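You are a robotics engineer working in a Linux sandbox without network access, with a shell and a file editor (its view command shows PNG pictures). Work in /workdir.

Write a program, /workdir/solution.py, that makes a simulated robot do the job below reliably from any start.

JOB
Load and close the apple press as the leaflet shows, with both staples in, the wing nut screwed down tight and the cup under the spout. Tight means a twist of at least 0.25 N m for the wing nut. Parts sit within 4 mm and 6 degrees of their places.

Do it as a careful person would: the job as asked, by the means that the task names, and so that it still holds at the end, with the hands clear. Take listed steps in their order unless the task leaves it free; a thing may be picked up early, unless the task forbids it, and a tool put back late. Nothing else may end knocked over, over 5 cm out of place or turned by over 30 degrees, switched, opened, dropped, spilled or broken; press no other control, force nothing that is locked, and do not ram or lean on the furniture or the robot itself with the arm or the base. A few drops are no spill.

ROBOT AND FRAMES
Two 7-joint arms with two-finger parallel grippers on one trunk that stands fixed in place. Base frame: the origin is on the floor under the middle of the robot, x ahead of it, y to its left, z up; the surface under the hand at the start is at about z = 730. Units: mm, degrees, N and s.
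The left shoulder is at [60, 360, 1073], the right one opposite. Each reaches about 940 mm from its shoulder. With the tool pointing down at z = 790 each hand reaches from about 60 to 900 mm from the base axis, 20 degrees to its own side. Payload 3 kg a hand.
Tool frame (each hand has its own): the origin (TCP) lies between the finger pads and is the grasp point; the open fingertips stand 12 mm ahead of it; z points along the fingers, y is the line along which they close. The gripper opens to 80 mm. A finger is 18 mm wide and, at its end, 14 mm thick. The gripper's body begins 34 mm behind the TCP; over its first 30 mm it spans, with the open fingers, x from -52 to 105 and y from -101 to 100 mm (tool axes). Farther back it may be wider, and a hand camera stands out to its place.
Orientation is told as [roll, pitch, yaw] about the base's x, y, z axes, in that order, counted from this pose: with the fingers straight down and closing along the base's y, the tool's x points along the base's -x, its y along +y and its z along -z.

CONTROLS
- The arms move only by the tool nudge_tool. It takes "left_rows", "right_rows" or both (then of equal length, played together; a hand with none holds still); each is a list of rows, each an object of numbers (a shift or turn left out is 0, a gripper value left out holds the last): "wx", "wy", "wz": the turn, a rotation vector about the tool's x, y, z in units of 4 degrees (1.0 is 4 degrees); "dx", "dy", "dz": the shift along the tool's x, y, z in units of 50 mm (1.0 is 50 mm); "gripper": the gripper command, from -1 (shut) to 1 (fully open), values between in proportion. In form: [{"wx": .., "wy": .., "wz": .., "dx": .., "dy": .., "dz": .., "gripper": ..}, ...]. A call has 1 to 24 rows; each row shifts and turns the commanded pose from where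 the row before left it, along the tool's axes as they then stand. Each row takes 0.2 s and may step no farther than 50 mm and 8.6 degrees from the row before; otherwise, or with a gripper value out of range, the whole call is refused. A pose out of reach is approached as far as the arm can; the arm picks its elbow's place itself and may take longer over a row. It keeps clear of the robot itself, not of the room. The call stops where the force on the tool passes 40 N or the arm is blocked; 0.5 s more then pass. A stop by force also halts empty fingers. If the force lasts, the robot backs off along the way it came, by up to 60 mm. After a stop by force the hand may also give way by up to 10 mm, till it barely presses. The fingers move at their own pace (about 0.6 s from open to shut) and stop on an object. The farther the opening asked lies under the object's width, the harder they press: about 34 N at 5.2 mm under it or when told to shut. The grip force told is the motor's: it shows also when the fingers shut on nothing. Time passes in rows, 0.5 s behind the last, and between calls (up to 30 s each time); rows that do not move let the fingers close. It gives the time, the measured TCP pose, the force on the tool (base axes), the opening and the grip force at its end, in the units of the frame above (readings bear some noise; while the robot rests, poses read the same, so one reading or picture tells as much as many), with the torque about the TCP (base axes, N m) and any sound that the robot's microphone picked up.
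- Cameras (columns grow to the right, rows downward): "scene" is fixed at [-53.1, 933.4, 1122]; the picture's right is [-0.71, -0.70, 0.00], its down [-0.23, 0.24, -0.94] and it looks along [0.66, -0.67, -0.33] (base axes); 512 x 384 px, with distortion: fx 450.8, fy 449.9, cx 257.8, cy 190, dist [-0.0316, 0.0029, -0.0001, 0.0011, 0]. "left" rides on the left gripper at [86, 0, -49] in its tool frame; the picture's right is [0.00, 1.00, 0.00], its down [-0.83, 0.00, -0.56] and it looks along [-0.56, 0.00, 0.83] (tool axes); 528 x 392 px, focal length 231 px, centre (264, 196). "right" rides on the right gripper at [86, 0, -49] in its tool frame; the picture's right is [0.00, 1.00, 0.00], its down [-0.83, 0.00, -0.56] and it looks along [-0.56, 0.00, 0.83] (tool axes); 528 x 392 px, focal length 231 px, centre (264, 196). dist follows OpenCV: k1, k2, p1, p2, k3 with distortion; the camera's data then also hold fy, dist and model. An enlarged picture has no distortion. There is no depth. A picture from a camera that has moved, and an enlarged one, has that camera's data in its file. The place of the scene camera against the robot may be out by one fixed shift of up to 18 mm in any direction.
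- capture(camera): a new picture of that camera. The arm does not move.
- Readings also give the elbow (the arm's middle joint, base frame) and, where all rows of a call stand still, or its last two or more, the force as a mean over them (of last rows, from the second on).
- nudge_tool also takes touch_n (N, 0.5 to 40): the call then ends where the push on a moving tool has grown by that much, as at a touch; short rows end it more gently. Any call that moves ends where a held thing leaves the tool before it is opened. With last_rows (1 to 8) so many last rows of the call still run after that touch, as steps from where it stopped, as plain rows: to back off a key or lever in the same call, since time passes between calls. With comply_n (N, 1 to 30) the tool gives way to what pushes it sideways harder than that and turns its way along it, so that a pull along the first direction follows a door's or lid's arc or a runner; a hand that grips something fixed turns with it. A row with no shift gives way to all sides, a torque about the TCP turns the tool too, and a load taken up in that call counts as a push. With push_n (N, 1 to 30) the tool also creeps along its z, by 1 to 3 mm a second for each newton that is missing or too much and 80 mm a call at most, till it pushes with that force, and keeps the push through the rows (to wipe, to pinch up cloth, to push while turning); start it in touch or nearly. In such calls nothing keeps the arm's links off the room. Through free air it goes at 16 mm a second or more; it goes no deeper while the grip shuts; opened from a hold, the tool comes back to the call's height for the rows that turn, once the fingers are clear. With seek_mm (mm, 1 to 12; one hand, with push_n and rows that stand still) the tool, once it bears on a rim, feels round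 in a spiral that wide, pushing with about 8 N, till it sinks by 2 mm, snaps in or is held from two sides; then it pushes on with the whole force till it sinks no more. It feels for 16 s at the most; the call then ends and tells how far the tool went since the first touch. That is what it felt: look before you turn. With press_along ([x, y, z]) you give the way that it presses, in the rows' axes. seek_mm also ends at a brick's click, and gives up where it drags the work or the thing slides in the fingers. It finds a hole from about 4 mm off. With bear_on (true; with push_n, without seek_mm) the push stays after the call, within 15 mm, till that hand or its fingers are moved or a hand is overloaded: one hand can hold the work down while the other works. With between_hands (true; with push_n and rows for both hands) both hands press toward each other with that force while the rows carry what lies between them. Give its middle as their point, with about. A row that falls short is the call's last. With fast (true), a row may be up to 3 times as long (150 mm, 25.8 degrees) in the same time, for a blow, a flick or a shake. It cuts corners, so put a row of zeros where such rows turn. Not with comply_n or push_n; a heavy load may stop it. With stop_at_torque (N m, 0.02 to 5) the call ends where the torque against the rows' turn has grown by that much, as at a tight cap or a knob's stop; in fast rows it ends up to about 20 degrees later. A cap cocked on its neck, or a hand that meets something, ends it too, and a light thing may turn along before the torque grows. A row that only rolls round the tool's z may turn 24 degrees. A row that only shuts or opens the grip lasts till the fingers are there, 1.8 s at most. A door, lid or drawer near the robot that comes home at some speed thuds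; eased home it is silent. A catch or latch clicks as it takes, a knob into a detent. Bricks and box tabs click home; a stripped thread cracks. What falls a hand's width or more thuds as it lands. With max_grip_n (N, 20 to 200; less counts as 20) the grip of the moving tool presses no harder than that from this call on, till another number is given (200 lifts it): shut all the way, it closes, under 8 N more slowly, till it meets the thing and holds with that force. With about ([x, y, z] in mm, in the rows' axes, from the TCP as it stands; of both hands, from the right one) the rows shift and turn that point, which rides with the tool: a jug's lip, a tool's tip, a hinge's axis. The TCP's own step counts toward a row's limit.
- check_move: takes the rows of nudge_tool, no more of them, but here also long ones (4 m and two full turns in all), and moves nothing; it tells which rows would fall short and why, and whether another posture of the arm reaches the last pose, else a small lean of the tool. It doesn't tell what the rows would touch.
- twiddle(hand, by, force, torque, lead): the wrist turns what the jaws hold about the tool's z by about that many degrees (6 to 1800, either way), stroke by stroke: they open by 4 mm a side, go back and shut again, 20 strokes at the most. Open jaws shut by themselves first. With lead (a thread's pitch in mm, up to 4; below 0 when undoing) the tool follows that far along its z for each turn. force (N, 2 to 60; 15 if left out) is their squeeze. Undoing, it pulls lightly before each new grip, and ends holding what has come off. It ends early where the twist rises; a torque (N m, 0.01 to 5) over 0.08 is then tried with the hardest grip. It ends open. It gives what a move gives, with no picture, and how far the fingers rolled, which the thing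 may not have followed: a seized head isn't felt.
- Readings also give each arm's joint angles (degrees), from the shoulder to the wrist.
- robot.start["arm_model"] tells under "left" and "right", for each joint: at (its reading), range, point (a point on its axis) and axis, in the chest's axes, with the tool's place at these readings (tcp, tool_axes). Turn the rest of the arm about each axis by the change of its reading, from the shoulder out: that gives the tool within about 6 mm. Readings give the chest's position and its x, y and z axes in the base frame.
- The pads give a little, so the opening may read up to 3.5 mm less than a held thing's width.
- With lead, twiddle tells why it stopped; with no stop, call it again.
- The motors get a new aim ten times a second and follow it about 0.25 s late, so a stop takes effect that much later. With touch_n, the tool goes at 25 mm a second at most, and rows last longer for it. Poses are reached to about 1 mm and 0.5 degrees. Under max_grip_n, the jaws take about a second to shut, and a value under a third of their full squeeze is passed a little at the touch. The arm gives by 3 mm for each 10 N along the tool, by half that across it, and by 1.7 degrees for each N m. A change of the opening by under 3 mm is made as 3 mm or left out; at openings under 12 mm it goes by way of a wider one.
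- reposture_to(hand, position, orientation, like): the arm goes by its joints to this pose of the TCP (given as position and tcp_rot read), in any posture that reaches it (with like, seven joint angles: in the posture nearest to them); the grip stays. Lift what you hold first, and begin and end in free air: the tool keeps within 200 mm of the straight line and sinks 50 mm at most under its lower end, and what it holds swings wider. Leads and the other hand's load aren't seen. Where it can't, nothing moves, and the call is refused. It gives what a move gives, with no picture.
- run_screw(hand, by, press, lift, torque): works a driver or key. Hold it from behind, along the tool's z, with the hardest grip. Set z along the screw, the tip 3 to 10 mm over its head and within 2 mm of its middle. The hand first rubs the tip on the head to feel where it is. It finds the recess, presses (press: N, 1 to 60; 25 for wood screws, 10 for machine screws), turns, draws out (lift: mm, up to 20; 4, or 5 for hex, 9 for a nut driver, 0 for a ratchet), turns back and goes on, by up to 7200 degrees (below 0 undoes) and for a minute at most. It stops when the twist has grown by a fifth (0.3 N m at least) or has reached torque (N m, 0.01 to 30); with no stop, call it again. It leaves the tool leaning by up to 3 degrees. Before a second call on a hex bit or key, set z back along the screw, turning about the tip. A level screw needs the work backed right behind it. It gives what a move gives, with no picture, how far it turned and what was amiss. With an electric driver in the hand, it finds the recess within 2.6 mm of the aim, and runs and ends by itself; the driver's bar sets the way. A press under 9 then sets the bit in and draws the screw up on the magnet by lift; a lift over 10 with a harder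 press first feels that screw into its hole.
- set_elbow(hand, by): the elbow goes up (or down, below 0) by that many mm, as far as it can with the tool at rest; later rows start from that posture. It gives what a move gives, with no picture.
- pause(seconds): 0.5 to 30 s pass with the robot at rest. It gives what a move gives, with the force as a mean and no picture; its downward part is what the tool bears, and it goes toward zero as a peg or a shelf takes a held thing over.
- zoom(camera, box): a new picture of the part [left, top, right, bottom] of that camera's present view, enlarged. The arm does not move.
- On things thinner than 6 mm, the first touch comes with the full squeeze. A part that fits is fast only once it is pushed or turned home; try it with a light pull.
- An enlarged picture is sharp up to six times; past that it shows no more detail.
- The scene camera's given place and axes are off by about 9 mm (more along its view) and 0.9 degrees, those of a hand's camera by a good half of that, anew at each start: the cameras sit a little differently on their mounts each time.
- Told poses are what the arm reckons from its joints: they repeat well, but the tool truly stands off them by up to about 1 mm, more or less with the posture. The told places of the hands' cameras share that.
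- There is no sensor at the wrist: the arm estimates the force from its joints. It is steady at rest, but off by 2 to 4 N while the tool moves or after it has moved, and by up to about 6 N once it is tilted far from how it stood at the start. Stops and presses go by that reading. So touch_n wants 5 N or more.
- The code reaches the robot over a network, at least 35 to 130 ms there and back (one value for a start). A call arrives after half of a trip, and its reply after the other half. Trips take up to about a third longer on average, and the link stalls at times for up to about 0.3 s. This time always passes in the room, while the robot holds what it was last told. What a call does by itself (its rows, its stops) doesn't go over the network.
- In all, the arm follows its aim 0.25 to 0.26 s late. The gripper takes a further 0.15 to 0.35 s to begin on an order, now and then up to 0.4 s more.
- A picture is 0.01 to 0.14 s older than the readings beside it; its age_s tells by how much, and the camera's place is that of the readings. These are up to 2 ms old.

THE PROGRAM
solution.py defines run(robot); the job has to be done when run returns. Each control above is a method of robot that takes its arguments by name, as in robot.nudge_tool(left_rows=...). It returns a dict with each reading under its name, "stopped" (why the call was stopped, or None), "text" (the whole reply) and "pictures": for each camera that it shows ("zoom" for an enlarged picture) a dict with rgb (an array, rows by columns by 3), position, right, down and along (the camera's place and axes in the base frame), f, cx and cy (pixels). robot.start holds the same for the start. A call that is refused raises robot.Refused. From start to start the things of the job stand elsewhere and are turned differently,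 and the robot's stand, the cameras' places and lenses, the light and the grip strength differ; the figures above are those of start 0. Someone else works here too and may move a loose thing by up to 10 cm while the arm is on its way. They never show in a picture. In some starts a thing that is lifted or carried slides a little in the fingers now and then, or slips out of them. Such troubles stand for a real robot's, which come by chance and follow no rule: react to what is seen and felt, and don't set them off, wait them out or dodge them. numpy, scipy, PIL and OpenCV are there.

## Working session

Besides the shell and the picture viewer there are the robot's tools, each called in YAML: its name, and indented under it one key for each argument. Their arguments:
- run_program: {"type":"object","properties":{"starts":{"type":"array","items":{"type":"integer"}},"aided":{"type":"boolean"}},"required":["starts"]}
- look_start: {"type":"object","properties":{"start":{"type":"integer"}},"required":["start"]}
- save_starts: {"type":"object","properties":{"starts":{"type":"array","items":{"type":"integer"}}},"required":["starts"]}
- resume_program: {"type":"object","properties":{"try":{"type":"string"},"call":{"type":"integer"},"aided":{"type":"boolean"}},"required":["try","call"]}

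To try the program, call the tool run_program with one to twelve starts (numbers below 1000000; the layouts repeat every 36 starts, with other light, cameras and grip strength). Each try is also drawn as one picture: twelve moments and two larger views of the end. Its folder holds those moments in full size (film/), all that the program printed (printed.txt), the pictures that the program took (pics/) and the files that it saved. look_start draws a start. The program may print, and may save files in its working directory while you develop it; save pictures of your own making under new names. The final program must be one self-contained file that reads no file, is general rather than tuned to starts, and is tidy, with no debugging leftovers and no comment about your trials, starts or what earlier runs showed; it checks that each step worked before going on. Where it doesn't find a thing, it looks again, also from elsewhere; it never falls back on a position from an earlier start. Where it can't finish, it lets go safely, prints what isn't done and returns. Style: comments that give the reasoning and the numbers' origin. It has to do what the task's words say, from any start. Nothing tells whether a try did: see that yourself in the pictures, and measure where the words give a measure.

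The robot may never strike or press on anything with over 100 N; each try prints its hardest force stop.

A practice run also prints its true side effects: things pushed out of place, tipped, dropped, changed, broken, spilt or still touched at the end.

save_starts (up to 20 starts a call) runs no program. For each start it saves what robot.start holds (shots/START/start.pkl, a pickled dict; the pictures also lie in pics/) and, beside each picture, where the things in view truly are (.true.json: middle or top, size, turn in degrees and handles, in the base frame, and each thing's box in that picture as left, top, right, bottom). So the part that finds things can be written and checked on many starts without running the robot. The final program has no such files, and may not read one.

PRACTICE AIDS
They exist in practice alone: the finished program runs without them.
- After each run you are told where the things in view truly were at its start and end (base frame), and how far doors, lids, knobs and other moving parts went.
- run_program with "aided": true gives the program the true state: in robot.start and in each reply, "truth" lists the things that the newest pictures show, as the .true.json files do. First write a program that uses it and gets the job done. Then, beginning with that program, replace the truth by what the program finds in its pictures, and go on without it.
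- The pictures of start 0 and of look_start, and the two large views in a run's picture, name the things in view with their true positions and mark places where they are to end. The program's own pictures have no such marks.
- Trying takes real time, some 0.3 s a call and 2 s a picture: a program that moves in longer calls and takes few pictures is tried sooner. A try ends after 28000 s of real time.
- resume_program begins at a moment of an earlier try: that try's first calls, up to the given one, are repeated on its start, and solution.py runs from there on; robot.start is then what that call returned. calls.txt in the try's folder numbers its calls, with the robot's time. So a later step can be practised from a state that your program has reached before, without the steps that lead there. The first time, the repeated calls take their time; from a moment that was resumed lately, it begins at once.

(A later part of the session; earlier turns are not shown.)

run_program:
  starts: [40,41,42,43,44,45,47,48]
  aided: true

```text
start 40: the program ran to its end; ended at 104 s after 51 calls; force stops 0; side effects: none; picture: runs/018_start40/film.png
truly, at the start (base frame, mm): press stand middle [578.0, 83.0, 854.0], turned -8.0 degrees; basket half middle [476.0, 340.0, 774.0], turned -44.0 degrees; pomace bag middle [847.0, 301.0, 767.0], turned -122.0 degrees; press board middle [627.0, -148.0, 744.0], turned -88.0 degrees; basket staple middle [643.0, 548.0, 764.0], turned -115.0 degrees; press block middle [525.0, -172.0, 741.0], turned 131.0 degrees; press block middle [744.0, -363.0, 741.0], turned 160.0 degrees; basket half middle [693.0, 336.0, 774.0], turned -88.0 degrees; pomace bag middle [884.0, 513.0, 767.0], turned -14.0 degrees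; press board middle [720.0, -167.0, 744.0], turned -93.0 degrees; basket staple middle [587.0, 574.0, 764.0], turned -115.0 degrees; press block middle [308.0, -5.0, 741.0], turned 148.0 degrees; press block middle [436.0, -321.0, 741.0], turned -92.0 degrees; thrust plate middle [634.0, -315.0, 740.0], turned -101.0 degrees; juice cup middle [408.0, 527.0, 752.0], turned 153.0 degrees; wing nut middle [619.0, -470.0, 745.0], turned 175.0 degrees
truly, at the end (base frame, mm): press stand middle [578.0, 83.0, 854.0], turned -8.0 degrees; basket half middle [476.0, 340.0, 774.0], turned -44.0 degrees; pomace bag middle [847.0, 301.0, 767.0], turned -122.0 degrees; basket staple middle [643.0, 548.0, 764.0], turned -115.0 degrees; press block middle [744.0, -363.0, 741.0], turned 160.0 degrees; basket half middle [693.0, 336.0, 774.0], turned -88.0 degrees; pomace bag middle [879.0, 518.0, 767.0], turned -9.0 degrees; basket staple middle [587.0, 574.0, 764.0], turned -115.0 degrees; press block middle [308.0, -5.0, 741.0], turned 148.0 degrees; press block middle [436.0, -321.0, 741.0], turned -92.0 degrees; thrust plate middle [634.0, -315.0, 740.0], turned -101.0 degrees; juice cup middle [408.0, 527.0, 752.0], turned 153.0 degrees; wing nut middle [619.0, -470.0, 745.0], turned 175.0 degrees; staple holder middle [615.0, 561.0, 747.0], turned -115.0 degrees
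no leaflet truth
[('stand', [538.4, 88.6, 730.0], -8.0), ('basket half', [445.4, 308.3, 730.0], -44.0), ('bag', [810.1, 324.1, 730.0], -122.0), ('board', [589.3, -149.3, 730.0], -88.0), ('staple', [643.0, 548.0, 734.0], -115.0), ('block', [525.0, -172.0, 730.0], 131.0), ('block', [744.0, -363.0, 730.0], 160.0), ('basket half', [649.0, 334.5, 730.0], -88.0), ('bag', [873.5, 470.8, 730.0], -14.0), ('board', [682.4, -165.0, 730.0], -93.0), ('staple', [587.0, 574.0, 734.0], -115.0), ('block', [308.0, -5.0, 730.0], 148.0), ('block', [436.0, -321.0, 730.0], -92.0), ('thrust plate', [634.0, -315.0, 730.0], -101.0), ('cup', [408.0, 527.0, 730.0], 153.0), ('wing nut', [619.0, -470.0, 730.0], 175.0), ('leaflet', [917.0, -100.0, 730.0], -90.0), ('staple holder', [615.0, 561.0, 730.0], -115.0)]
35 == bag left lean -15 cost 1.4 place [538.4, 88.6, 810.0] grip [-26.0, 42.5, 59.9]
    joints [-12.4, 58.4, 0.3, 64.3, 9.5, 43.9, -32.3] planned [-12.5, 58.5, 0.6, 64.0, 8.7, 44.3, -31.8] reach True
    41 hover dev [0.0, 0.0, 0.0] yaw -0.0 tilt 0 z [730.0, 804.0] F [-1.3, -0.3, 1.4] w 80.0 t 94.4
    47 around dev [0.0, 0.0, 0.0] yaw -0.0 tilt 0 z [730.0, 804.0] F [-1.7, 0.3, 1.0] w 80.0 t 100.4
    width 55.7 expected 54.96427659884722 force 42.7
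   [49] stopped: stopped in row 4 (left hand): the held thing left the tool; the commanded pose is now the measured one
TROUBLE the left hand ended 1 mm short (stopped in row 4 (left hand): the held thing left the tool; the commanded pose is now the measured one)
3, -50.0]
right_wrist_force: [-0.6, -0.7, -1.2]
right_wrist_torque: [0.05, -0.18, 0.02]
right_grip_width: 80.0
right_grip_force: 0.0
right_joint angles: [-44.1, -41.0, -5.9, 151.3, -4.5, 69.3, 3.0]
right_elbow: [-49.9, -265.1, 1365.0]
left joints allow a turn about the tool's z of: [200.0, -160.0]
chest position: [0.1, 0.1, 1072.9]
chest axes: [[1.0, 0.0, 0.0], [0.0, 1.0, 0.0], [0.0, 0.0, 1.0]]
stopped in row 4 (left hand): the held thing left the tool; the commanded pose is now the measured one
[]
[]

start 41: the program ran to its end; ended at 564 s after 415 calls; force stops 0; side effects: none; picture: runs/018_start41/film.png
truly, at the start (base frame, mm): press stand middle [554.0, 282.0, 854.0], turned -87.0 degrees; basket half middle [339.0, 667.0, 774.0], turned 100.0 degrees; pomace bag middle [838.0, 520.0, 767.0], turned 18.0 degrees; press board middle [642.0, 12.0, 744.0], turned -97.0 degrees; basket staple middle [578.0, 765.0, 764.0], turned -98.0 degrees; press block middle [542.0, 27.0, 741.0], turned -143.0 degrees; press block middle [396.0, -179.0, 741.0], turned 113.0 degrees; basket half middle [641.0, 588.0, 774.0], turned -103.0 degrees; pomace bag middle [826.0, 705.0, 767.0], turned -97.0 degrees; press board middle [755.0, 22.0, 744.0], turned -89.0 degrees; basket staple middle [517.0, 774.0, 764.0], turned -98.0 degrees; press block middle [362.0, 54.0, 741.0], turned 34.0 degrees; press block middle [547.0, -112.0, 741.0], turned -173.0 degrees; thrust plate middle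 [657.0, -151.0, 740.0], turned -124.0 degrees; juice cup middle [590.0, 860.0, 752.0], turned -90.0 degrees; wing nut middle [804.0, -211.0, 745.0], turned -74.0 degrees
truly, at the end (base frame, mm): press stand middle [553.0, 282.0, 854.0], turned -87.0 degrees; basket half middle [508.0, 319.0, 850.0], turned 93.0 degrees; pomace bag middle [508.0, 320.0, 847.0], turned 93.0 degrees; press board middle [515.0, 320.0, 898.0], turned 93.0 degrees; basket staple middle [548.0, 416.0, 880.0], turned -87.0 degrees; press block middle [554.0, 282.0, 907.0], turned -87.0 degrees; press block middle [582.0, 324.0, 929.0], turned -177.0 degrees; basket half middle [599.0, 324.0, 850.0], turned -85.0 degrees; pomace bag middle [599.0, 306.0, 847.0], turned -105.0 degrees; press board middle [591.0, 323.0, 898.0], turned -87.0 degrees; basket staple middle [547.0, 225.0, 903.0], turned -87.0 degrees; press block middle [550.0, 362.0, 907.0], turned 93.0 degrees; press block middle [522.0, 321.0, 929.0], turned -177.0 degrees; thrust plate middle [552.0, 322.0, 950.0], turned -118.0 degrees; juice cup middle [560.0, 175.0, 770.0], turned 93.0 degrees; wing nut middle [804.0, -211.0, 745.0], turned -74.0 degrees
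 940.0] grip [0.0, 0.0, 21.9]
    joints [43.8, 54.0, -3.8, 81.4, 0.5, 24.7, 7.7] planned [39.6, 54.1, 1.2, 81.2, -7.3, 25.0, 12.2] reach True
    360 hover dev [0.0, 0.0, 0.0] yaw -0.0 tilt 0 z [730.0, 750.0] F [-0.4, 2.2, -1.4] w 60.1 t 483.4
    366 around dev [0.0, 0.0, 0.0] yaw -0.0 tilt 0 z [730.0, 750.0] F [0.2, 0.8, -1.4] w 60.1 t 489.2
    width 33.8 expected 34 force 31.9
    369 lifted dev [0.3, -0.8, -0.0] yaw -0.0 tilt 0 z [770.0, 790.0] F [-0.5, 3.0, -3.2] w 33.8 t 492.3
    372 outside dev [0.0, -0.0, 0.5] yaw -0.0 tilt 0 z [985.0, 1005.0] F [0.9, 2.2, -1.6] w 33.8 t 500.1
    377 above dev [0.4, -0.8, 0.0] yaw 0.0 tilt 0 z [986.0, 1007.0] F [-1.4, -1.1, -4.8] w 33.8 t 503.4
   [379] stopped: stopped in row 9 (left hand): the force on the tool changed by as much as was asked; the commanded pose now lies on the row's line, as far along as the tool got
    touched True dz [0.9, 0.2, -0.3]
    380 down dev [-0.1, 0.1, 0.0] yaw 0.0 tilt 0 z [940.0, 960.0] F [-2.1, 0.1, -0.5] w 33.8 t 508.6
    382 open dev [-0.1, 0.1, 0.0] yaw 0.0 tilt 0 z [940.0, 960.0] F [-0.1, 1.1, 0.5] w 43.9 t 509.7
    384 left dev [-0.1, 0.1, 0.0] yaw 0.0 tilt 0 z [940.0, 960.0] F [-1.9, 3.7, -0.3] w 43.9 t 511.1
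384 == cup left lean -28 cost 3.7 place [559.6, 175.3, 745.0] grip [0.0, 0.0, 33.8]
    joints [-49.1, 56.6, -0.3, 67.8, 28.6, 68.4, -123.1] planned [-49.7, 56.8, 0.6, 67.5, 27.9, 68.2, -122.7] reach True
    390 hover dev [0.0, 0.0, 0.0] yaw 0.0 tilt 0 z [730.0, 774.0] F [0.0, 1.0, 0.2] w 78.8 t 522.9
    393 around dev [0.0, 0.0, 0.0] yaw 0.0 tilt 0 z [730.0, 774.0] F [-1.8, 1.4, -0.1] w 78.8 t 526.3
    width 51.8 expected 52.5 force 31.8
    396 lifted dev [-0.4, 0.0, -0.5] yaw -0.0 tilt 0 z [769.0, 814.0] F [-0.9, 2.5, -0.7] w 51.8 t 529.5
    400 outside dev [-1.2, -1.0, -0.6] yaw -0.0 tilt 0 z [750.0, 795.0] F [-1.2, 0.6, -2.2] w 51.8 t 541.9
    405 above dev [0.6, -0.4, 1.0] yaw 0.0 tilt 0 z [750.0, 794.0] F [-1.8, 0.5, -0.8] w 51.8 t 545.4
   [407] stopped: stopped in row 6 (left hand): the force on the tool changed by as much as was asked; the commanded pose now lies on the row's line, as far along as the tool got
    touched True dz [0.1, -0.4, 3.2]
    408 down dev [-0.4, -0.4, 3.0] yaw 0.0 tilt 0 z [748.0, 792.0] F [-2.4, 0.0, -0.7] w 51.8 t 548.1
    410 open dev [-0.4, -0.4, 3.0] yaw 0.0 tilt 0 z [748.0, 792.0] F [-2.3, -0.1, -0.7] w 61.9 t 549.2
    412 left dev [-0.4, -0.4, 3.0] yaw 0.0 tilt 0 z [748.0, 792.0] F [-2.8, 2.0, -0.5] w 61.9 t 550.6

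start 42: the program ran to its end; ended at 204 s after 129 calls; force stops 0; side effects: none; picture: runs/018_start42/film.png
truly, at the start (base frame, mm): press stand middle [432.0, 158.0, 854.0], turned -175.0 degrees; basket half middle [487.0, 496.0, 774.0], turned 102.0 degrees; pomace bag middle [822.0, 455.0, 767.0], turned -177.0 degrees; press board middle [584.0, -123.0, 744.0], turned -100.0 degrees; basket staple middle [651.0, 650.0, 764.0], turned -90.0 degrees; press block middle [570.0, 1.0, 741.0], turned -99.0 degrees; press block middle [746.0, -84.0, 741.0], turned 63.0 degrees; basket half middle [643.0, 443.0, 774.0], turned -87.0 degrees; pomace bag middle [772.0, 578.0, 767.0], turned -127.0 degrees; press board middle [805.0, 250.0, 744.0], turned 11.0 degrees; basket staple middle [589.0, 650.0, 764.0], turned -90.0 degrees; press block middle [729.0, 97.0, 741.0], turned -22.0 degrees; press block middle [386.0, -70.0, 741.0], turned -99.0 degrees; thrust plate middle [561.0, -318.0, 740.0], turned 93.0 degrees; juice cup middle [394.0, 699.0, 752.0], turned 50.0 degrees; wing nut middle [743.0, -234.0, 745.0], turned -108.0 degrees
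truly, at the end (base frame, mm): press stand middle [432.0, 158.0, 854.0], turned -175.0 degrees; basket half middle [529.0, 520.0, 774.0], turned 122.0 degrees; pomace bag middle [476.0, 118.0, 847.0], turned -175.0 degrees; basket staple middle [651.0, 650.0, 764.0], turned -90.0 degrees; press block middle [746.0, -84.0, 741.0], turned 63.0 degrees; basket half middle [475.0, 118.0, 850.0], turned -175.0 degrees; pomace bag middle [468.0, 205.0, 847.0], turned 5.0 degrees; press board middle [805.0, 250.0, 744.0], turned 11.0 degrees; basket staple middle [589.0, 650.0, 764.0], turned -90.0 degrees; press block middle [729.0, 97.0, 741.0], turned -22.0 degrees; press block middle [386.0, -70.0, 741.0], turned -99.0 degrees; thrust plate middle [561.0, -318.0, 740.0], turned 93.0 degrees; juice cup middle [394.0, 699.0, 752.0], turned 50.0 degrees; wing nut middle [743.0, -234.0, 745.0], turned -108.0 degrees; staple holder middle [620.0, 650.0, 747.0], turned -90.0 degrees
0.3, 35.9, 2.0, 99.7, 46.1, 67.6, 47.2] reach True
    92 hover dev [0.0, 0.0, 0.0] yaw 0.0 tilt 0 z [730.0, 818.0] F [-0.6, -0.3, -0.4] w 33.6 t 161.3
    98 around dev [0.0, 0.0, 0.0] yaw 0.0 tilt 0 z [730.0, 818.0] F [-0.3, 0.3, -0.9] w 33.6 t 167.2
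    width 9.8 expected 8 force 25.3
    101 lifted dev [4.0, -0.5, -1.0] yaw 3.1 tilt 1 z [769.0, 859.0] F [-0.7, -1.9, -4.1] w 9.6 t 169.9
    SLID? lifted
    104 outside dev [3.7, 1.2, -1.6] yaw 3.0 tilt 1 z [834.0, 924.0] F [-0.2, 1.6, -0.9] w 9.6 t 178.8
    SLID? outside
    108 above dev [-0.3, -0.3, -2.0] yaw -0.0 tilt 1 z [834.0, 925.0] F [-0.9, 1.1, -1.8] w 9.6 t 182.1
   [109] stopped: stopped in row 6 (left hand): the force on the tool changed by as much as was asked; the commanded pose now lies on the row's line, as far along as the tool got
    touched True dz [-0.3, -0.2, 7.4]
    110 down dev [-0.3, -0.3, 6.0] yaw -0.0 tilt 0 z [812.0, 901.0] F [0.2, 1.8, 2.0] w 9.6 t 184.3
    SLID? down
    112 open dev [0.6, -0.4, 0.0] yaw -0.0 tilt 0 z [806.0, 894.0] F [0.1, 1.8, 1.5] w 19.7 t 185.4
    114 left dev [0.6, -0.4, 0.0] yaw -0.0 tilt 0 z [806.0, 894.0] F [-0.6, 1.7, 0.6] w 19.7 t 186.9
114 == basket half left lean 45 cost 4.3 place [471.8, 161.5, 806.0] grip [0.0, 80.0, 85.8]
    joints [-11.6, 9.8, -21.2, 141.8, 52.5, 62.6, 29.5] planned [-30.6, 9.2, -2.1, 141.9, 50.0, 60.3, 31.2] reach True
    119 hover dev [0.0, 0.0, 0.0] yaw -0.0 tilt 0 z [730.0, 818.0] F [-1.3, -1.5, -1.4] w 33.6 t 195.8
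    123 around dev [0.0, 0.0, 0.0] yaw -0.0 tilt 0 z [730.0, 818.0] F [0.2, -0.1, -0.1] w 33.6 t 199.9
    width 9.6 expected 8 force 25.1
    126 lifted dev [-2.9, 0.2, -0.3] yaw -2.2 tilt 0 z [769.0, 858.0] F [-0.3, -1.5, -1.6] w 9.6 t 202.6
   [127] stopped: stopped in row 3 (left hand): the held thing left the tool; the commanded pose is now the measured one
TROUBLE the left hand ended 188 mm short (stopped in row 3 (left hand): the held thing left the tool; the commanded pose is now the measured one)
0]
right_wrist_force: [-0.1, 0.7, 0.0]
right_wrist_torque: [-0.21, 0.19, 0.04]
right_grip_width: 79.9
right_grip_force: 0.1
right_joint angles: [-37.9, -40.9, -11.1, 150.8, -8.0, 70.0, 6.4]
right_elbow: [-65.1, -283.0, 1365.1]
left joints allow a turn about the tool's z of: [240.0, -80.0]
chest position: [-0.0, -0.1, 1072.9]
chest axes: [[1.0, 0.0, -0.0001], [0.0, 1.0, 0.0], [0.0001, 0.0, 1.0]]
stopped in row 3 (left hand): the held thing left the tool; the commanded pose is now the measured one
[]
[]

start 43: the program ran to its end; ended at 177 s after 108 calls; force stops 0; side effects: ap half1 is still touched; picture: runs/018_start43/film.png
truly, at the start (base frame, mm): press stand middle [585.0, 135.0, 854.0], turned -90.0 degrees; basket half middle [378.0, 217.0, 774.0], turned -103.0 degrees; pomace bag middle [773.0, 344.0, 767.0], turned 75.0 degrees; press board middle [640.0, -149.0, 744.0], turned -86.0 degrees; basket staple middle [701.0, 645.0, 764.0], turned -69.0 degrees; press block middle [321.0, -80.0, 741.0], turned -110.0 degrees; press block middle [432.0, -206.0, 741.0], turned -90.0 degrees; basket half middle [564.0, 418.0, 774.0], turned -66.0 degrees; pomace bag middle [832.0, 595.0, 767.0], turned -31.0 degrees; press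 board middle [747.0, -149.0, 744.0], turned -97.0 degrees; basket staple middle [643.0, 623.0, 764.0], turned -69.0 degrees; press block middle [517.0, -115.0, 741.0], turned 132.0 degrees; press block middle [497.0, -272.0, 741.0], turned 92.0 degrees; thrust plate middle [659.0, -289.0, 740.0], turned -95.0 degrees; juice cup middle [309.0, 528.0, 752.0], turned 26.0 degrees; wing nut middle [766.0, -333.0, 745.0], turned 120.0 degrees
truly, at the end (base frame, mm): press stand middle [601.0, 102.0, 854.0], turned -96.0 degrees; basket half middle [378.0, 217.0, 774.0], turned -103.0 degrees; pomace bag middle [552.0, 177.0, 847.0], turned 73.0 degrees; press board middle [640.0, -149.0, 744.0], turned -86.0 degrees; basket staple middle [701.0, 645.0, 764.0], turned -69.0 degrees; press block middle [321.0, -80.0, 741.0], turned -110.0 degrees; press block middle [432.0, -206.0, 741.0], turned -90.0 degrees; basket half middle [638.0, 176.0, 889.0], turned -89.0 degrees; pomace bag middle [604.0, 67.0, 851.0], turned -176.0 degrees; press board middle [747.0, -149.0, 744.0], turned -97.0 degrees; basket staple middle [643.0, 623.0, 764.0], turned -69.0 degrees; press block middle [517.0, -115.0, 741.0], turned 132.0 degrees; press block middle [497.0, -272.0, 741.0], turned 92.0 degrees; thrust plate middle [659.0, -289.0, 740.0], turned -95.0 degrees; juice cup middle [309.0, 528.0, 752.0], turned 26.0 degrees; wing nut middle [766.0, -333.0, 745.0], turned 120.0 degrees
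 [-1.6, 0.8, -1.4] w 79.5 t 131.6
    74 around dev [0.0, 0.0, 0.0] yaw -0.0 tilt 0 z [730.0, 804.0] F [0.7, 1.1, -2.3] w 79.5 t 137.6
    width 55.9 expected 54.96427659884722 force 44.1
    77 lifted dev [0.0, -0.2, -0.0] yaw 0.1 tilt 0 z [770.0, 844.0] F [1.5, 1.1, -3.8] w 55.9 t 141.1
    80 outside dev [0.3, -0.3, -0.5] yaw -0.1 tilt 0 z [833.0, 908.0] F [1.5, -0.6, -5.8] w 55.9 t 148.0
    83 above dev [0.0, -0.5, -1.0] yaw 0.0 tilt 0 z [834.0, 909.0] F [0.4, -0.1, -5.0] w 55.9 t 150.0
   [85] stopped: stopped in row 9 (left hand): the force on the tool changed by as much as was asked; the commanded pose now lies on the row's line, as far along as the tool got
    touched True dz [0.5, -0.3, -0.1]
    86 down dev [0.0, 0.5, 0.0] yaw 180.0 tilt 0 z [810.0, 884.0] F [2.2, 0.6, -3.6] w 55.9 t 154.1
    88 open dev [0.0, 0.5, 0.0] yaw 180.0 tilt 0 z [810.0, 884.0] F [2.1, 0.7, -0.6] w 65.9 t 155.2
    90 left dev [0.0, 0.5, 0.0] yaw 180.0 tilt 0 z [810.0, 884.0] F [0.3, 0.7, -2.2] w 65.9 t 156.6
90 == basket half left lean 45 cost 3.8 place [585.0, 175.0, 806.0] grip [42.8, 67.6, 85.8]
    joints [-4.6, 27.4, -11.3, 113.8, 49.1, 71.1, 35.8] planned [-15.8, 26.6, 1.2, 114.6, 44.2, 67.5, 38.7] reach True
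    94 hover dev [0.0, 0.0, 0.0] yaw -0.0 tilt 0 z [730.0, 818.0] F [-0.2, -0.4, -1.5] w 33.7 t 163.1
    100 around dev [0.0, 0.0, 0.0] yaw -0.0 tilt 0 z [730.0, 818.0] F [0.3, 0.9, -2.3] w 33.7 t 168.8
    width 9.2 expected 8 force 44.0
    103 lifted dev [1.6, -1.2, -0.2] yaw 1.0 tilt 0 z [770.0, 859.0] F [-0.4, -0.2, -3.0] w 9.2 t 171.5
    105 outside dev [-2.2, -0.2, -10.2] yaw 1.2 tilt 9 z [828.0, 949.0] F [-3.6, 10.7, 1.5] w 10.0 t 175.4
    SLID? outside
    OTHER MOVED press stand [20.2, -33.2, 0.0] -6.0
TROUBLE the left hand ended 9 mm short (out of reach)
311.0, 313.2, 1277.0]
right_position: [271.1, -620.8, 1099.0]
right_tcp_rot: [0.2, -0.1, -49.9]
right_wrist_force: [0.6, 0.4, -0.8]
right_wrist_torque: [0.01, 0.05, 0.0]
right_grip_width: 79.9
right_grip_force: 0.2
right_joint angles: [-37.8, -41.0, -11.7, 151.2, -7.9, 69.3, 6.0]
right_elbow: [-65.9, -284.0, 1365.0]
left joints allow a turn about the tool's z of: [310.0, -70.0]
chest position: [0.2, 0.6, 1073.0]
chest axes: [[1.0, 0.0001, -0.0002], [-0.0001, 1.0, -0.0003], [0.0002, 0.0003, 1.0]]
[('basket half', [638.0, 176.0, 889.0], -89.0, 7), ('pomace bag', [604.0, 67.0, 851.0], -176.0, 8)]
[('basket half', [638.0, 176.0, 889.0], -89.0, 7), ('pomace bag', [604.0, 67.0, 851.0], -176.0, 8)]

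start 44: the program ran to its end; ended at 498 s after 358 calls; force stops 0; side effects: none; picture: runs/018_start44/film.png
truly, at the start (base frame, mm): press stand middle [593.0, 193.0, 854.0], turned 94.0 degrees; basket half middle [352.0, 468.0, 774.0], turned -164.0 degrees; pomace bag middle [919.0, 243.0, 767.0], turned 151.0 degrees; press board middle [615.0, -119.0, 744.0], turned -78.0 degrees; basket staple middle [671.0, 673.0, 764.0], turned -89.0 degrees; press block middle [424.0, 38.0, 741.0], turned 15.0 degrees; press block middle [467.0, -164.0, 741.0], turned 90.0 degrees; basket half middle [593.0, 485.0, 774.0], turned -85.0 degrees; pomace bag middle [793.0, 603.0, 767.0], turned -17.0 degrees; press board middle [725.0, -65.0, 744.0], turned -87.0 degrees; basket staple middle [609.0, 672.0, 764.0], turned -89.0 degrees; press block middle [537.0, -11.0, 741.0], turned 90.0 degrees; press block middle [481.0, -256.0, 741.0], turned -174.0 degrees; thrust plate middle [578.0, -347.0, 740.0], turned -124.0 degrees; juice cup middle [433.0, 591.0, 752.0], turned -156.0 degrees; wing nut middle [730.0, -235.0, 745.0], turned 112.0 degrees
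truly, at the end (base frame, mm): press stand middle [593.0, 193.0, 854.0], turned 94.0 degrees; basket half middle [552.0, 152.0, 850.0], turned 92.0 degrees; pomace bag middle [561.0, 142.0, 847.0], turned 100.0 degrees; press board middle [632.0, 155.0, 898.0], turned -86.0 degrees; basket staple middle [592.0, 248.0, 880.0], turned -91.0 degrees; press block middle [593.0, 194.0, 907.0], turned 94.0 degrees; press block middle [599.0, 113.0, 907.0], turned 94.0 degrees; basket half middle [641.0, 155.0, 850.0], turned -86.0 degrees; pomace bag middle [638.0, 156.0, 847.0], turned -86.0 degrees; press board middle [558.0, 150.0, 898.0], turned 94.0 degrees; basket staple middle [613.0, 59.0, 904.0], turned -85.0 degrees; press block middle [494.0, 19.0, 741.0], turned -94.0 degrees; press block middle [626.0, 156.0, 929.0], turned -176.0 degrees; thrust plate middle [578.0, -347.0, 740.0], turned -124.0 degrees; juice cup middle [433.0, 591.0, 752.0], turned -156.0 degrees; wing nut middle [730.0, -235.0, 745.0], turned 112.0 degrees
round dev [0.0, 0.0, 0.0] yaw 0.0 tilt 0 z [730.0, 752.0] F [-1.8, -1.9, -0.2] w 50.0 t 459.1
    width 24.0 expected 24 force 23.0
    329 lifted dev [0.7, 0.7, -0.4] yaw 0.0 tilt 0 z [769.0, 792.0] F [-0.8, -1.3, -0.2] w 24.0 t 461.8
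    332 outside dev [1.0, 1.4, -1.1] yaw 0.1 tilt 0 z [933.0, 956.0] F [-0.9, -1.6, -0.7] w 24.0 t 470.1
    337 above dev [0.7, 0.1, 0.0] yaw 0.0 tilt 0 z [933.0, 955.0] F [-0.8, -0.6, -1.0] w 24.0 t 473.7
   [339] stopped: stopped in row 9 (left hand): the force on the tool changed by as much as was asked; the commanded pose now lies on the row's line, as far along as the tool got
    touched True dz [-0.3, -0.1, 0.1]
    340 down dev [-0.3, -0.8, 0.0] yaw 0.0 tilt 0 z [918.0, 940.0] F [-0.8, -1.8, 0.0] w 24.0 t 477.5
    342 open dev [-0.3, -0.8, 0.0] yaw 0.0 tilt 0 z [918.0, 940.0] F [-1.0, -2.0, -0.2] w 34.0 t 478.8
    344 left dev [-0.3, -0.8, 0.0] yaw 0.0 tilt 0 z [918.0, 940.0] F [-0.8, -0.8, -1.3] w 34.0 t 480.3
344 == block left lean 45 cost 4.4 place [565.9, 151.0, 918.0] grip [0.0, 26.0, 17.8]
    joints [22.3, 30.9, 20.4, 124.6, -110.2, 37.6, -41.7] planned [39.8, 29.4, 2.1, 123.7, -107.7, 30.5, -38.2] reach True
    349 hover dev [0.0, 0.0, 0.0] yaw 0.0 tilt 0 z [730.0, 752.0] F [-1.2, -1.8, 0.3] w 50.0 t 489.3
    352 around dev [0.0, 0.0, 0.0] yaw 0.0 tilt 0 z [730.0, 752.0] F [0.3, -0.2, -0.7] w 50.0 t 492.8
    width 24.0 expected 24 force 23.0
    355 lifted dev [-0.2, -0.3, -0.4] yaw 0.0 tilt 0 z [770.0, 792.0] F [-0.9, -1.7, -1.0] w 24.0 t 496.0
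   [356] stopped: stopped in row 3 (left hand): the held thing left the tool; the commanded pose is now the measured one
TROUBLE the left hand ended 161 mm short (stopped in row 3 (left hand): the held thing left the tool; the commanded pose is now the measured one)
ht_wrist_force: [2.0, -0.8, 0.8]
right_wrist_torque: [-0.02, 0.37, -0.13]
right_grip_width: 49.8
right_grip_force: 0.1
right_joint angles: [-54.4, -39.4, 3.1, 151.0, 2.3, 68.6, -3.3]
right_elbow: [-15.9, -245.9, 1370.0]
left joints allow a turn about the tool's z of: [160.0, -170.0]
chest position: [0.1, -0.2, 1073.1]
chest axes: [[1.0, 0.0, -0.0002], [0.0, 1.0, 0.0001], [0.0002, -0.0001, 1.0]]
stopped in row 3 (left hand): the held thing left the tool; the commanded pose is now the measured one
[('basket staple', [613.0, 59.0, 904.0], -85.0, 23), ('press block', [494.0, 19.0, 741.0], -94.0, 180)]
[('basket staple', [613.0, 59.0, 904.0], -85.0, 23), ('press block', [494.0, 19.0, 741.0], -94.0, 180)]

start 45: the program ran to its end; ended at 344 s after 245 calls; force stops 0; side effects: ap board1 is still touched; ap staple1 is still touched; picture: runs/018_start45/film.png
truly, at the start (base frame, mm): press stand middle [624.0, 239.0, 854.0], turned -88.0 degrees; basket half middle [387.0, 500.0, 774.0], turned -114.0 degrees; pomace bag middle [833.0, 381.0, 767.0], turned 90.0 degrees; press board middle [644.0, -21.0, 744.0], turned -103.0 degrees; basket staple middle [624.0, 743.0, 764.0], turned -79.0 degrees; press block middle [427.0, 142.0, 741.0], turned -81.0 degrees; press block middle [436.0, -87.0, 741.0], turned -89.0 degrees; basket half middle [582.0, 537.0, 774.0], turned -85.0 degrees; pomace bag middle [774.0, 606.0, 767.0], turned 76.0 degrees; press board middle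 [763.0, -14.0, 744.0], turned -94.0 degrees; basket staple middle [563.0, 730.0, 764.0], turned -79.0 degrees; press block middle [392.0, 21.0, 741.0], turned 70.0 degrees; press block middle [373.0, -178.0, 741.0], turned -27.0 degrees; thrust plate middle [615.0, -262.0, 740.0], turned -94.0 degrees; juice cup middle [401.0, 679.0, 752.0], turned -59.0 degrees; wing nut middle [758.0, -300.0, 745.0], turned -57.0 degrees
truly, at the end (base frame, mm): press stand middle [626.0, 248.0, 854.0], turned -87.0 degrees; basket half middle [667.0, 288.0, 851.0], turned -88.0 degrees; pomace bag middle [667.0, 291.0, 847.0], turned -87.0 degrees; press board middle [661.0, 289.0, 898.0], turned -87.0 degrees; basket staple middle [619.0, 382.0, 881.0], turned -96.0 degrees; press block middle [427.0, 142.0, 741.0], turned -81.0 degrees; press block middle [436.0, -87.0, 741.0], turned -89.0 degrees; basket half middle [579.0, 288.0, 850.0], turned 92.0 degrees; pomace bag middle [580.0, 286.0, 847.0], turned 93.0 degrees; press board middle [802.0, 183.0, 801.0], turned -93.0 degrees; basket staple middle [632.0, 201.0, 898.0], turned -97.0 degrees; press block middle [392.0, 21.0, 741.0], turned 70.0 degrees; press block middle [373.0, -178.0, 741.0], turned -27.0 degrees; thrust plate middle [615.0, -262.0, 740.0], turned -94.0 degrees; juice cup middle [401.0, 679.0, 752.0], turned -59.0 degrees; wing nut middle [758.0, -300.0, 745.0], turned -57.0 degrees
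0 around dev [0.0, 0.0, 0.0] yaw -0.0 tilt 0 z [730.0, 758.0] F [0.8, 1.0, 0.0] w 65.4 t 297.5
    width 39.6 expected 39.5 force 31.0
    213 lifted dev [-1.2, -0.3, 0.0] yaw -0.1 tilt 0 z [770.0, 798.0] F [0.8, 0.0, -1.3] w 39.6 t 300.1
    215 outside dev [-0.5, -0.0, -0.5] yaw 0.2 tilt 0 z [926.0, 955.0] F [2.0, -0.3, -0.9] w 39.6 t 304.6
    220 above dev [0.3, -0.3, 0.0] yaw -0.0 tilt 0 z [926.0, 955.0] F [2.2, -0.6, -0.7] w 39.6 t 308.1
   [222] stopped: stopped in row 11 (left hand): the force on the tool changed by as much as was asked; the commanded pose now lies on the row's line, as far along as the tool got
    touched True dz [0.4, 0.1, -0.3]
    223 down dev [0.3, -0.3, 0.0] yaw -0.0 tilt 0 z [884.0, 912.0] F [1.8, 0.6, -0.1] w 39.6 t 313.4
    225 open dev [0.3, -0.3, 0.0] yaw -0.0 tilt 0 z [884.0, 912.0] F [2.0, 0.5, 0.1] w 49.6 t 314.7
    227 left dev [0.3, -0.3, 0.0] yaw -0.0 tilt 0 z [884.0, 912.0] F [-0.2, -0.3, -1.1] w 49.6 t 316.1
227 == board left lean 20 cost 3.4 table [792.2, 366.0, 730.0] grip [0.0, 40.0, 28.4]
    joints [22.3, 56.9, 8.6, 74.4, -27.3, 33.1, -137.4] planned [29.1, 56.3, -0.7, 74.9, -14.8, 31.4, -143.7] reach True
    233 hover dev [0.0, 0.0, 0.0] yaw -0.0 tilt 0 z [730.0, 758.0] F [0.2, -0.2, 0.6] w 65.6 t 331.6
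    239 around dev [0.0, 0.0, 0.0] yaw -0.0 tilt 0 z [730.0, 758.0] F [-0.6, -0.6, -0.1] w 65.6 t 337.4
    width 39.6 expected 39.5 force 31.1
    242 lifted dev [1.1, -0.1, 0.4] yaw -0.0 tilt 0 z [770.0, 798.0] F [-0.3, -1.2, -1.7] w 39.6 t 340.5
   [243] stopped: stopped in row 16 (left hand): the arm was blocked (forearm on something outside); the commanded pose is now the measured one
TROUBLE the left hand ended 182 mm short (stopped in row 16 (left hand): the arm was blocked (forearm on something outside); the commanded pose is now the measured one)
0, -41.4, -11.4, 151.5, -7.9, 69.5, 6.2]
right_elbow: [-66.9, -282.0, 1364.0]
left joints allow a turn about the tool's z of: [70.0, -320.0]
the left forearm leant on something, up to 45 N
chest position: [-0.5, 0.4, 1073.0]
chest axes: [[1.0, -0.0003, 0.0004], [0.0003, 1.0, -0.0007], [-0.0004, 0.0007, 1.0]]
hardest press of base, trunk or arm so far: 44 N
stops so far: 1
stopped in row 16 (left hand): the arm was blocked (forearm on something outside); the commanded pose is now the measured one
[('basket staple', [632.0, 201.0, 899.0], -97.0, 24)]
[('basket staple', [619.0, 381.0, 881.0], -96.0, 4), ('basket staple', [632.0, 200.0, 898.0], -97.0, 23)]

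start 47: the program ran to its end; ended at 684 s after 457 calls; force stops 0; side effects: none; picture: runs/018_start47/film.png
truly, at the start (base frame, mm): press stand middle [585.0, 77.0, 854.0], turned -90.0 degrees; basket half middle [331.0, 348.0, 774.0], turned -73.0 degrees; pomace bag middle [772.0, 131.0, 767.0], turned 97.0 degrees; press board middle [637.0, -200.0, 744.0], turned -82.0 degrees; basket staple middle [614.0, 600.0, 764.0], turned -58.0 degrees; press block middle [515.0, -122.0, 741.0], turned -89.0 degrees; press block middle [442.0, -203.0, 741.0], turned -99.0 degrees; basket half middle [584.0, 374.0, 774.0], turned -98.0 degrees; pomace bag middle [810.0, 457.0, 767.0], turned 97.0 degrees; press board middle [747.0, -172.0, 744.0], turned -90.0 degrees; basket staple middle [561.0, 568.0, 764.0], turned -58.0 degrees; press block middle [371.0, -5.0, 741.0], turned -165.0 degrees; press block middle [443.0, -297.0, 741.0], turned 159.0 degrees; thrust plate middle [642.0, -402.0, 740.0], turned 10.0 degrees; juice cup middle [773.0, 262.0, 752.0], turned 52.0 degrees; wing nut middle [735.0, -351.0, 745.0], turned -92.0 degrees
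truly, at the end (base frame, mm): press stand middle [585.0, 77.0, 854.0], turned -90.0 degrees; basket half middle [541.0, 118.0, 850.0], turned 90.0 degrees; pomace bag middle [626.0, 117.0, 847.0], turned -91.0 degrees; press board middle [548.0, 117.0, 898.0], turned 91.0 degrees; basket staple middle [585.0, 22.0, 880.0], turned -90.0 degrees; press block middle [585.0, 77.0, 907.0], turned -90.0 degrees; press block middle [615.0, 118.0, 929.0], turned 180.0 degrees; basket half middle [629.0, 116.0, 850.0], turned -90.0 degrees; pomace bag middle [541.0, 117.0, 847.0], turned 90.0 degrees; press board middle [622.0, 116.0, 898.0], turned -90.0 degrees; basket staple middle [585.0, 212.0, 880.0], turned -90.0 degrees; press block middle [585.0, 157.0, 907.0], turned -90.0 degrees; press block middle [556.0, 118.0, 929.0], turned -180.0 degrees; thrust plate middle [585.0, 117.0, 950.0], turned 60.0 degrees; juice cup middle [586.0, -31.0, 770.0], turned -60.0 degrees; wing nut middle [735.0, -351.0, 745.0], turned -92.0 degrees
 117.0, 940.0] grip [0.0, 0.0, 19.5]
    joints [-1.1, 29.9, -3.1, 119.7, 3.1, 30.5, -16.0] planned [-3.8, 30.0, -0.3, 119.5, 0.3, 30.5, -14.3] reach True
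    402 hover dev [-0.0, 0.0, 0.0] yaw -0.0 tilt 0 z [730.0, 750.0] F [-1.7, -0.9, 0.0] w 59.9 t 597.8
    405 around dev [-0.0, 0.0, 0.0] yaw -0.0 tilt 0 z [730.0, 750.0] F [-0.7, -1.0, -1.5] w 59.9 t 601.4
    width 33.8 expected 34 force 34.2
    408 lifted dev [-0.4, 0.3, -0.5] yaw 0.0 tilt 0 z [770.0, 790.0] F [-0.7, 0.6, -4.6] w 33.8 t 604.7
    411 outside dev [0.1, 0.3, -0.4] yaw -0.0 tilt 0 z [986.0, 1007.0] F [0.6, 0.9, -3.7] w 33.8 t 612.8
    416 above dev [0.0, -0.0, -1.0] yaw 0.0 tilt 0 z [985.0, 1006.0] F [0.0, 1.7, -2.8] w 33.8 t 616.2
   [418] stopped: stopped in row 10 (right hand): the force on the tool changed by as much as was asked; the commanded pose now lies on the row's line, as far along as the tool got
    touched True dz [0.3, 0.1, -0.1]
    419 down dev [0.0, -0.0, 0.0] yaw 0.0 tilt 0 z [940.0, 960.0] F [-0.6, 0.0, -3.6] w 33.8 t 621.8
    421 open dev [0.0, -0.0, 0.0] yaw 0.0 tilt 0 z [940.0, 960.0] F [-0.5, 0.2, -1.3] w 43.7 t 623.1
    423 left dev [0.0, -0.0, 0.0] yaw 0.0 tilt 0 z [940.0, 960.0] F [-1.8, 0.8, -0.3] w 43.7 t 624.7
423 == cup left lean -28 cost 2.8 place [585.0, -29.8, 745.0] grip [0.0, 0.0, 33.8]
    joints [-1.3, 60.4, 5.8, 60.2, 17.7, 77.0, -132.6] planned [0.5, 60.9, 2.8, 59.0, 20.4, 78.0, -133.2] reach True
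    430 hover dev [0.0, -0.0, 0.0] yaw 0.0 tilt 0 z [730.0, 774.0] F [2.5, 0.2, 0.3] w 78.0 t 641.5
    436 around dev [0.0, -0.0, 0.0] yaw 0.0 tilt 0 z [730.0, 774.0] F [2.7, 0.2, 0.7] w 78.0 t 647.9
    width 50.5 expected 52.5 force 33.9
    439 lifted dev [0.1, -0.9, 0.0] yaw 0.0 tilt 0 z [769.0, 814.0] F [2.1, 0.3, -1.0] w 50.5 t 651.4
    442 outside dev [-0.2, -0.5, -0.7] yaw -0.0 tilt 0 z [748.0, 793.0] F [0.5, -0.8, 0.6] w 50.5 t 660.4
    447 above dev [1.0, -0.6, 0.0] yaw -0.0 tilt 0 z [749.0, 794.0] F [0.0, 0.3, 0.0] w 50.5 t 664.5
   [449] stopped: stopped in row 7 (left hand): the force on the tool changed by as much as was asked; the commanded pose now lies on the row's line, as far along as the tool got
    touched True dz [0.2, -0.6, 2.6]
    450 down dev [1.5, 0.3, 3.0] yaw -0.0 tilt 0 z [748.0, 793.0] F [0.1, -0.2, 1.4] w 50.5 t 667.7
    452 open dev [1.5, 0.3, 3.0] yaw -0.0 tilt 0 z [748.0, 792.0] F [0.2, 0.0, 1.1] w 60.5 t 669.0
    454 left dev [1.5, 0.3, 3.0] yaw -0.0 tilt 0 z [748.0, 792.0] F [0.1, 0.2, -0.8] w 60.5 t 670.6

start 48: the program ran to its end; ended at 445 s after 321 calls; force stops 0; side effects: ap stand is still touched; picture: runs/018_start48/film.png
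truly, at the start (base frame, mm): press stand middle [503.0, 180.0, 854.0], turned -88.0 degrees; basket half middle [408.0, 496.0, 774.0], turned -111.0 degrees; pomace bag middle [797.0, 346.0, 767.0], turned -152.0 degrees; press board middle [569.0, -124.0, 744.0], turned -97.0 degrees; basket staple middle [649.0, 676.0, 764.0], turned -80.0 degrees; press block middle [496.0, -5.0, 741.0], turned -95.0 degrees; press block middle [432.0, -205.0, 741.0], turned -112.0 degrees; basket half middle [618.0, 495.0, 774.0], turned -81.0 degrees; pomace bag middle [791.0, 676.0, 767.0], turned 23.0 degrees; press board middle [692.0, -75.0, 744.0], turned -94.0 degrees; basket staple middle [588.0, 665.0, 764.0], turned -80.0 degrees; press block middle [723.0, 145.0, 741.0], turned -52.0 degrees; press block middle [439.0, -64.0, 741.0], turned -77.0 degrees; thrust plate middle [642.0, -349.0, 740.0], turned -24.0 degrees; juice cup middle [472.0, 744.0, 752.0], turned -107.0 degrees; wing nut middle [780.0, -231.0, 745.0], turned -82.0 degrees
truly, at the end (base frame, mm): press stand middle [503.0, 180.0, 854.0], turned -88.0 degrees; basket half middle [547.0, 221.0, 850.0], turned -86.0 degrees; pomace bag middle [546.0, 222.0, 847.0], turned -88.0 degrees; press board middle [464.0, 219.0, 898.0], turned 91.0 degrees; basket staple middle [498.0, 314.0, 880.0], turned -87.0 degrees; press block middle [503.0, 180.0, 907.0], turned -88.0 degrees; press block middle [432.0, -205.0, 741.0], turned -112.0 degrees; basket half middle [458.0, 218.0, 850.0], turned 91.0 degrees; pomace bag middle [459.0, 218.0, 847.0], turned 92.0 degrees; press board middle [539.0, 221.0, 898.0], turned -88.0 degrees; basket staple middle [493.0, 124.0, 904.0], turned -88.0 degrees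; press block middle [681.0, 76.0, 741.0], turned -50.0 degrees; press block middle [499.0, 260.0, 907.0], turned -88.0 degrees; thrust plate middle [642.0, -349.0, 740.0], turned -24.0 degrees; juice cup middle [472.0, 744.0, 752.0], turned -107.0 degrees
 [29.6, 51.4, 3.8, 80.4, 16.5, 89.4, 21.7] reach True
    287 hover dev [0.0, 0.0, 0.0] yaw 0.0 tilt 0 z [730.0, 752.0] F [-0.8, -1.3, 1.8] w 37.1 t 401.9
    291 around dev [0.0, 0.0, 0.0] yaw 0.0 tilt 0 z [730.0, 752.0] F [-0.7, -0.6, 1.9] w 37.1 t 406.1
    width 23.9 expected 24 force 34.3
    294 lifted dev [-0.2, -0.3, 0.4] yaw 0.0 tilt 0 z [770.0, 792.0] F [0.2, -1.3, 0.9] w 23.9 t 408.7
    296 outside dev [0.2, 0.6, -0.1] yaw -0.3 tilt 0 z [925.0, 947.0] F [-0.4, -1.4, 2.1] w 23.9 t 413.1
    298 above dev [-0.0, -1.0, 0.0] yaw -0.0 tilt 0 z [924.0, 947.0] F [-0.7, -2.2, 1.5] w 23.9 t 414.2
   [300] stopped: stopped in row 8 (left hand): the force on the tool changed by as much as was asked; the commanded pose now lies on the row's line, as far along as the tool got
    touched True dz [0.1, -0.1, -0.0]
    301 down dev [0.0, 0.0, 0.0] yaw -0.0 tilt 0 z [896.0, 918.0] F [0.0, -1.0, 3.3] w 23.9 t 418.2
    303 open dev [0.0, 0.0, 0.0] yaw -0.0 tilt 0 z [896.0, 918.0] F [-0.1, -1.1, 3.0] w 34.0 t 419.4
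    305 left dev [0.0, 0.0, 0.0] yaw -0.0 tilt 0 z [896.0, 918.0] F [-0.3, -0.5, 0.9] w 34.0 t 420.9
305 == block left lean 20 cost 1.4 place [531.6, 221.0, 918.0] grip [0.0, 26.0, 17.4]
    joints [10.4, 56.5, 3.3, 68.7, 13.2, 68.2, 44.2] planned [10.9, 56.6, 2.4, 68.6, 14.3, 68.3, 43.6] reach True
    309 hover dev [-0.0, -0.0, 0.0] yaw -0.0 tilt 0 z [730.0, 752.0] F [-1.7, -0.5, 1.1] w 50.0 t 427.6
    313 around dev [28.5, -75.6, 0.0] yaw 2.0 tilt 0 z [730.0, 752.0] F [-0.9, 0.2, 0.3] w 50.0 t 431.8
    SLID? around
    width 0.0 expected 24 force 26.6
    316 lifted dev [29.4, -75.5, -40.0] yaw 2.0 tilt 0 z [730.0, 752.0] F [-0.6, -1.0, 0.6] w 0.0 t 434.8
    SLID? lifted
    318 outside dev [-56.7, 38.8, -36.1] yaw -89.7 tilt 0 z [896.0, 918.0] F [0.5, -0.1, 0.8] w 0.0 t 439.2
    SLID? outside
TROUBLE the left hand ended 8 mm short (out of reach)
short by 2.0 mm and 4.0 degrees)
right_position: [269.1, -619.7, 1098.6]
right_tcp_rot: [-0.1, 0.0, -50.0]
right_wrist_force: [-1.4, 1.3, -0.9]
right_wrist_torque: [-0.07, -0.27, 0.0]
right_grip_width: 79.9
right_grip_force: 0.0
right_joint angles: [-38.1, -41.3, -11.2, 151.5, -8.0, 69.5, 6.2]
right_elbow: [-65.9, -281.1, 1364.0]
left joints allow a turn about the tool's z of: [330.0, 0.0]
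chest position: [-0.1, -0.1, 1073.0]
chest axes: [[1.0, 0.0, 0.0], [0.0, 1.0, 0.0001], [0.0, -0.0001, 1.0]]
[('basket staple', [493.0, 124.0, 904.0], -88.0, 23)]
[('basket staple', [493.0, 124.0, 904.0], -88.0, 23)]
```

```bash
cd /workdir; for r in runs/0{18..25}_*; do echo "#### $r"; grep -E "TROUBLE|MOVED|SLID|UNREACH|heard|sound|not seen|no leaflet" -B0 $r/printed.txt | cut -c1-220 | head -12; tail -1 $r/calls.txt; done; df -h /workdir | tail -1
```

```text
#### runs/018_start40
no leaflet truth
--
TROUBLE the left hand ended 1 mm short (stopped in row 4 (left hand): the held thing left the tool; the commanded pose is now the measured one)
51 103.9 s capture
#### runs/018_start41
no leaflet truth
--
    SLID? outside
--
    SLID? above
--
    SLID? down
--
    SLID? down
415 563.9 s nudge_tool
#### runs/018_start42
no leaflet truth
--
    SLID? lifted
--
    SLID? outside
--
    SLID? down
--
TROUBLE the left hand ended 188 mm short (stopped in row 3 (left hand): the held thing left the tool; the commanded pose is now the measured one)
129 204.0 s capture
#### runs/018_start43
no leaflet truth
--
    SLID? outside
    OTHER MOVED press stand [20.2, -33.2, 0.0] -6.0
TROUBLE the left hand ended 9 mm short (out of reach)
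108 177.2 s capture
#### runs/018_start44
no leaflet truth
--
    MOVED (np.float64(69.71145003567746), np.float64(2.9999999999999822))
--
    SLID? lifted
--
    SLID? outside
--
    SLID? lifted
--
    SLID? outside
--
358 497.5 s capture
#### runs/018_start45
no leaflet truth
--
    SLID? lifted
--
    SLID? outside
--
    SLID? down
--
    SLID? lifted
--
    SLID? outside
--
245 344.4 s capture
#### runs/018_start47
no leaflet truth
--
    SLID? down
--
    SLID? outside
--
    SLID? above
--
    MOVED (np.float64(87.66413177577246), np.float64(0.0))
457 683.5 s nudge_tool
#### runs/018_start48
no leaflet truth
--
    SLID? down
--
    SLID? down
--
    SLID? around
--
    SLID? lifted
--
    SLID? outside
TROUBLE the left hand ended 8 mm short (out of reach)
321 444.5 s capture
#### runs/019_*
#### runs/020_*
#### runs/021_*
#### runs/022_*
#### runs/023_*
#### runs/024_*
#### runs/025_*
/dev/vda        252G  2.4G   79G   3% /grep: runs/019_*/printed.txt: No such file or directory
tail: cannot open 'runs/019_*/calls.txt' for reading: No such file or directory
grep: runs/020_*/printed.txt: No such file or directory
tail: cannot open 'runs/020_*/calls.txt' for reading: No such file or directory
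grep: runs/021_*/printed.txt: No such file or directory
tail: cannot open 'runs/021_*/calls.txt' for reading: No such file or directory
grep: runs/022_*/printed.txt: No such file or directory
tail: cannot open 'runs/022_*/calls.txt' for reading: No such file or directory
grep: runs/023_*/printed.txt: No such file or directory
tail: cannot open 'runs/023_*/calls.txt' for reading: No such file or directory
grep: runs/024_*/printed.txt: No such file or directory
tail: cannot open 'runs/024_*/calls.txt' for reading: No such file or directory
grep: runs/025_*/printed.txt: No such file or directory
tail: cannot open 'runs/025_*/calls.txt' for reading: No such file or directory
```

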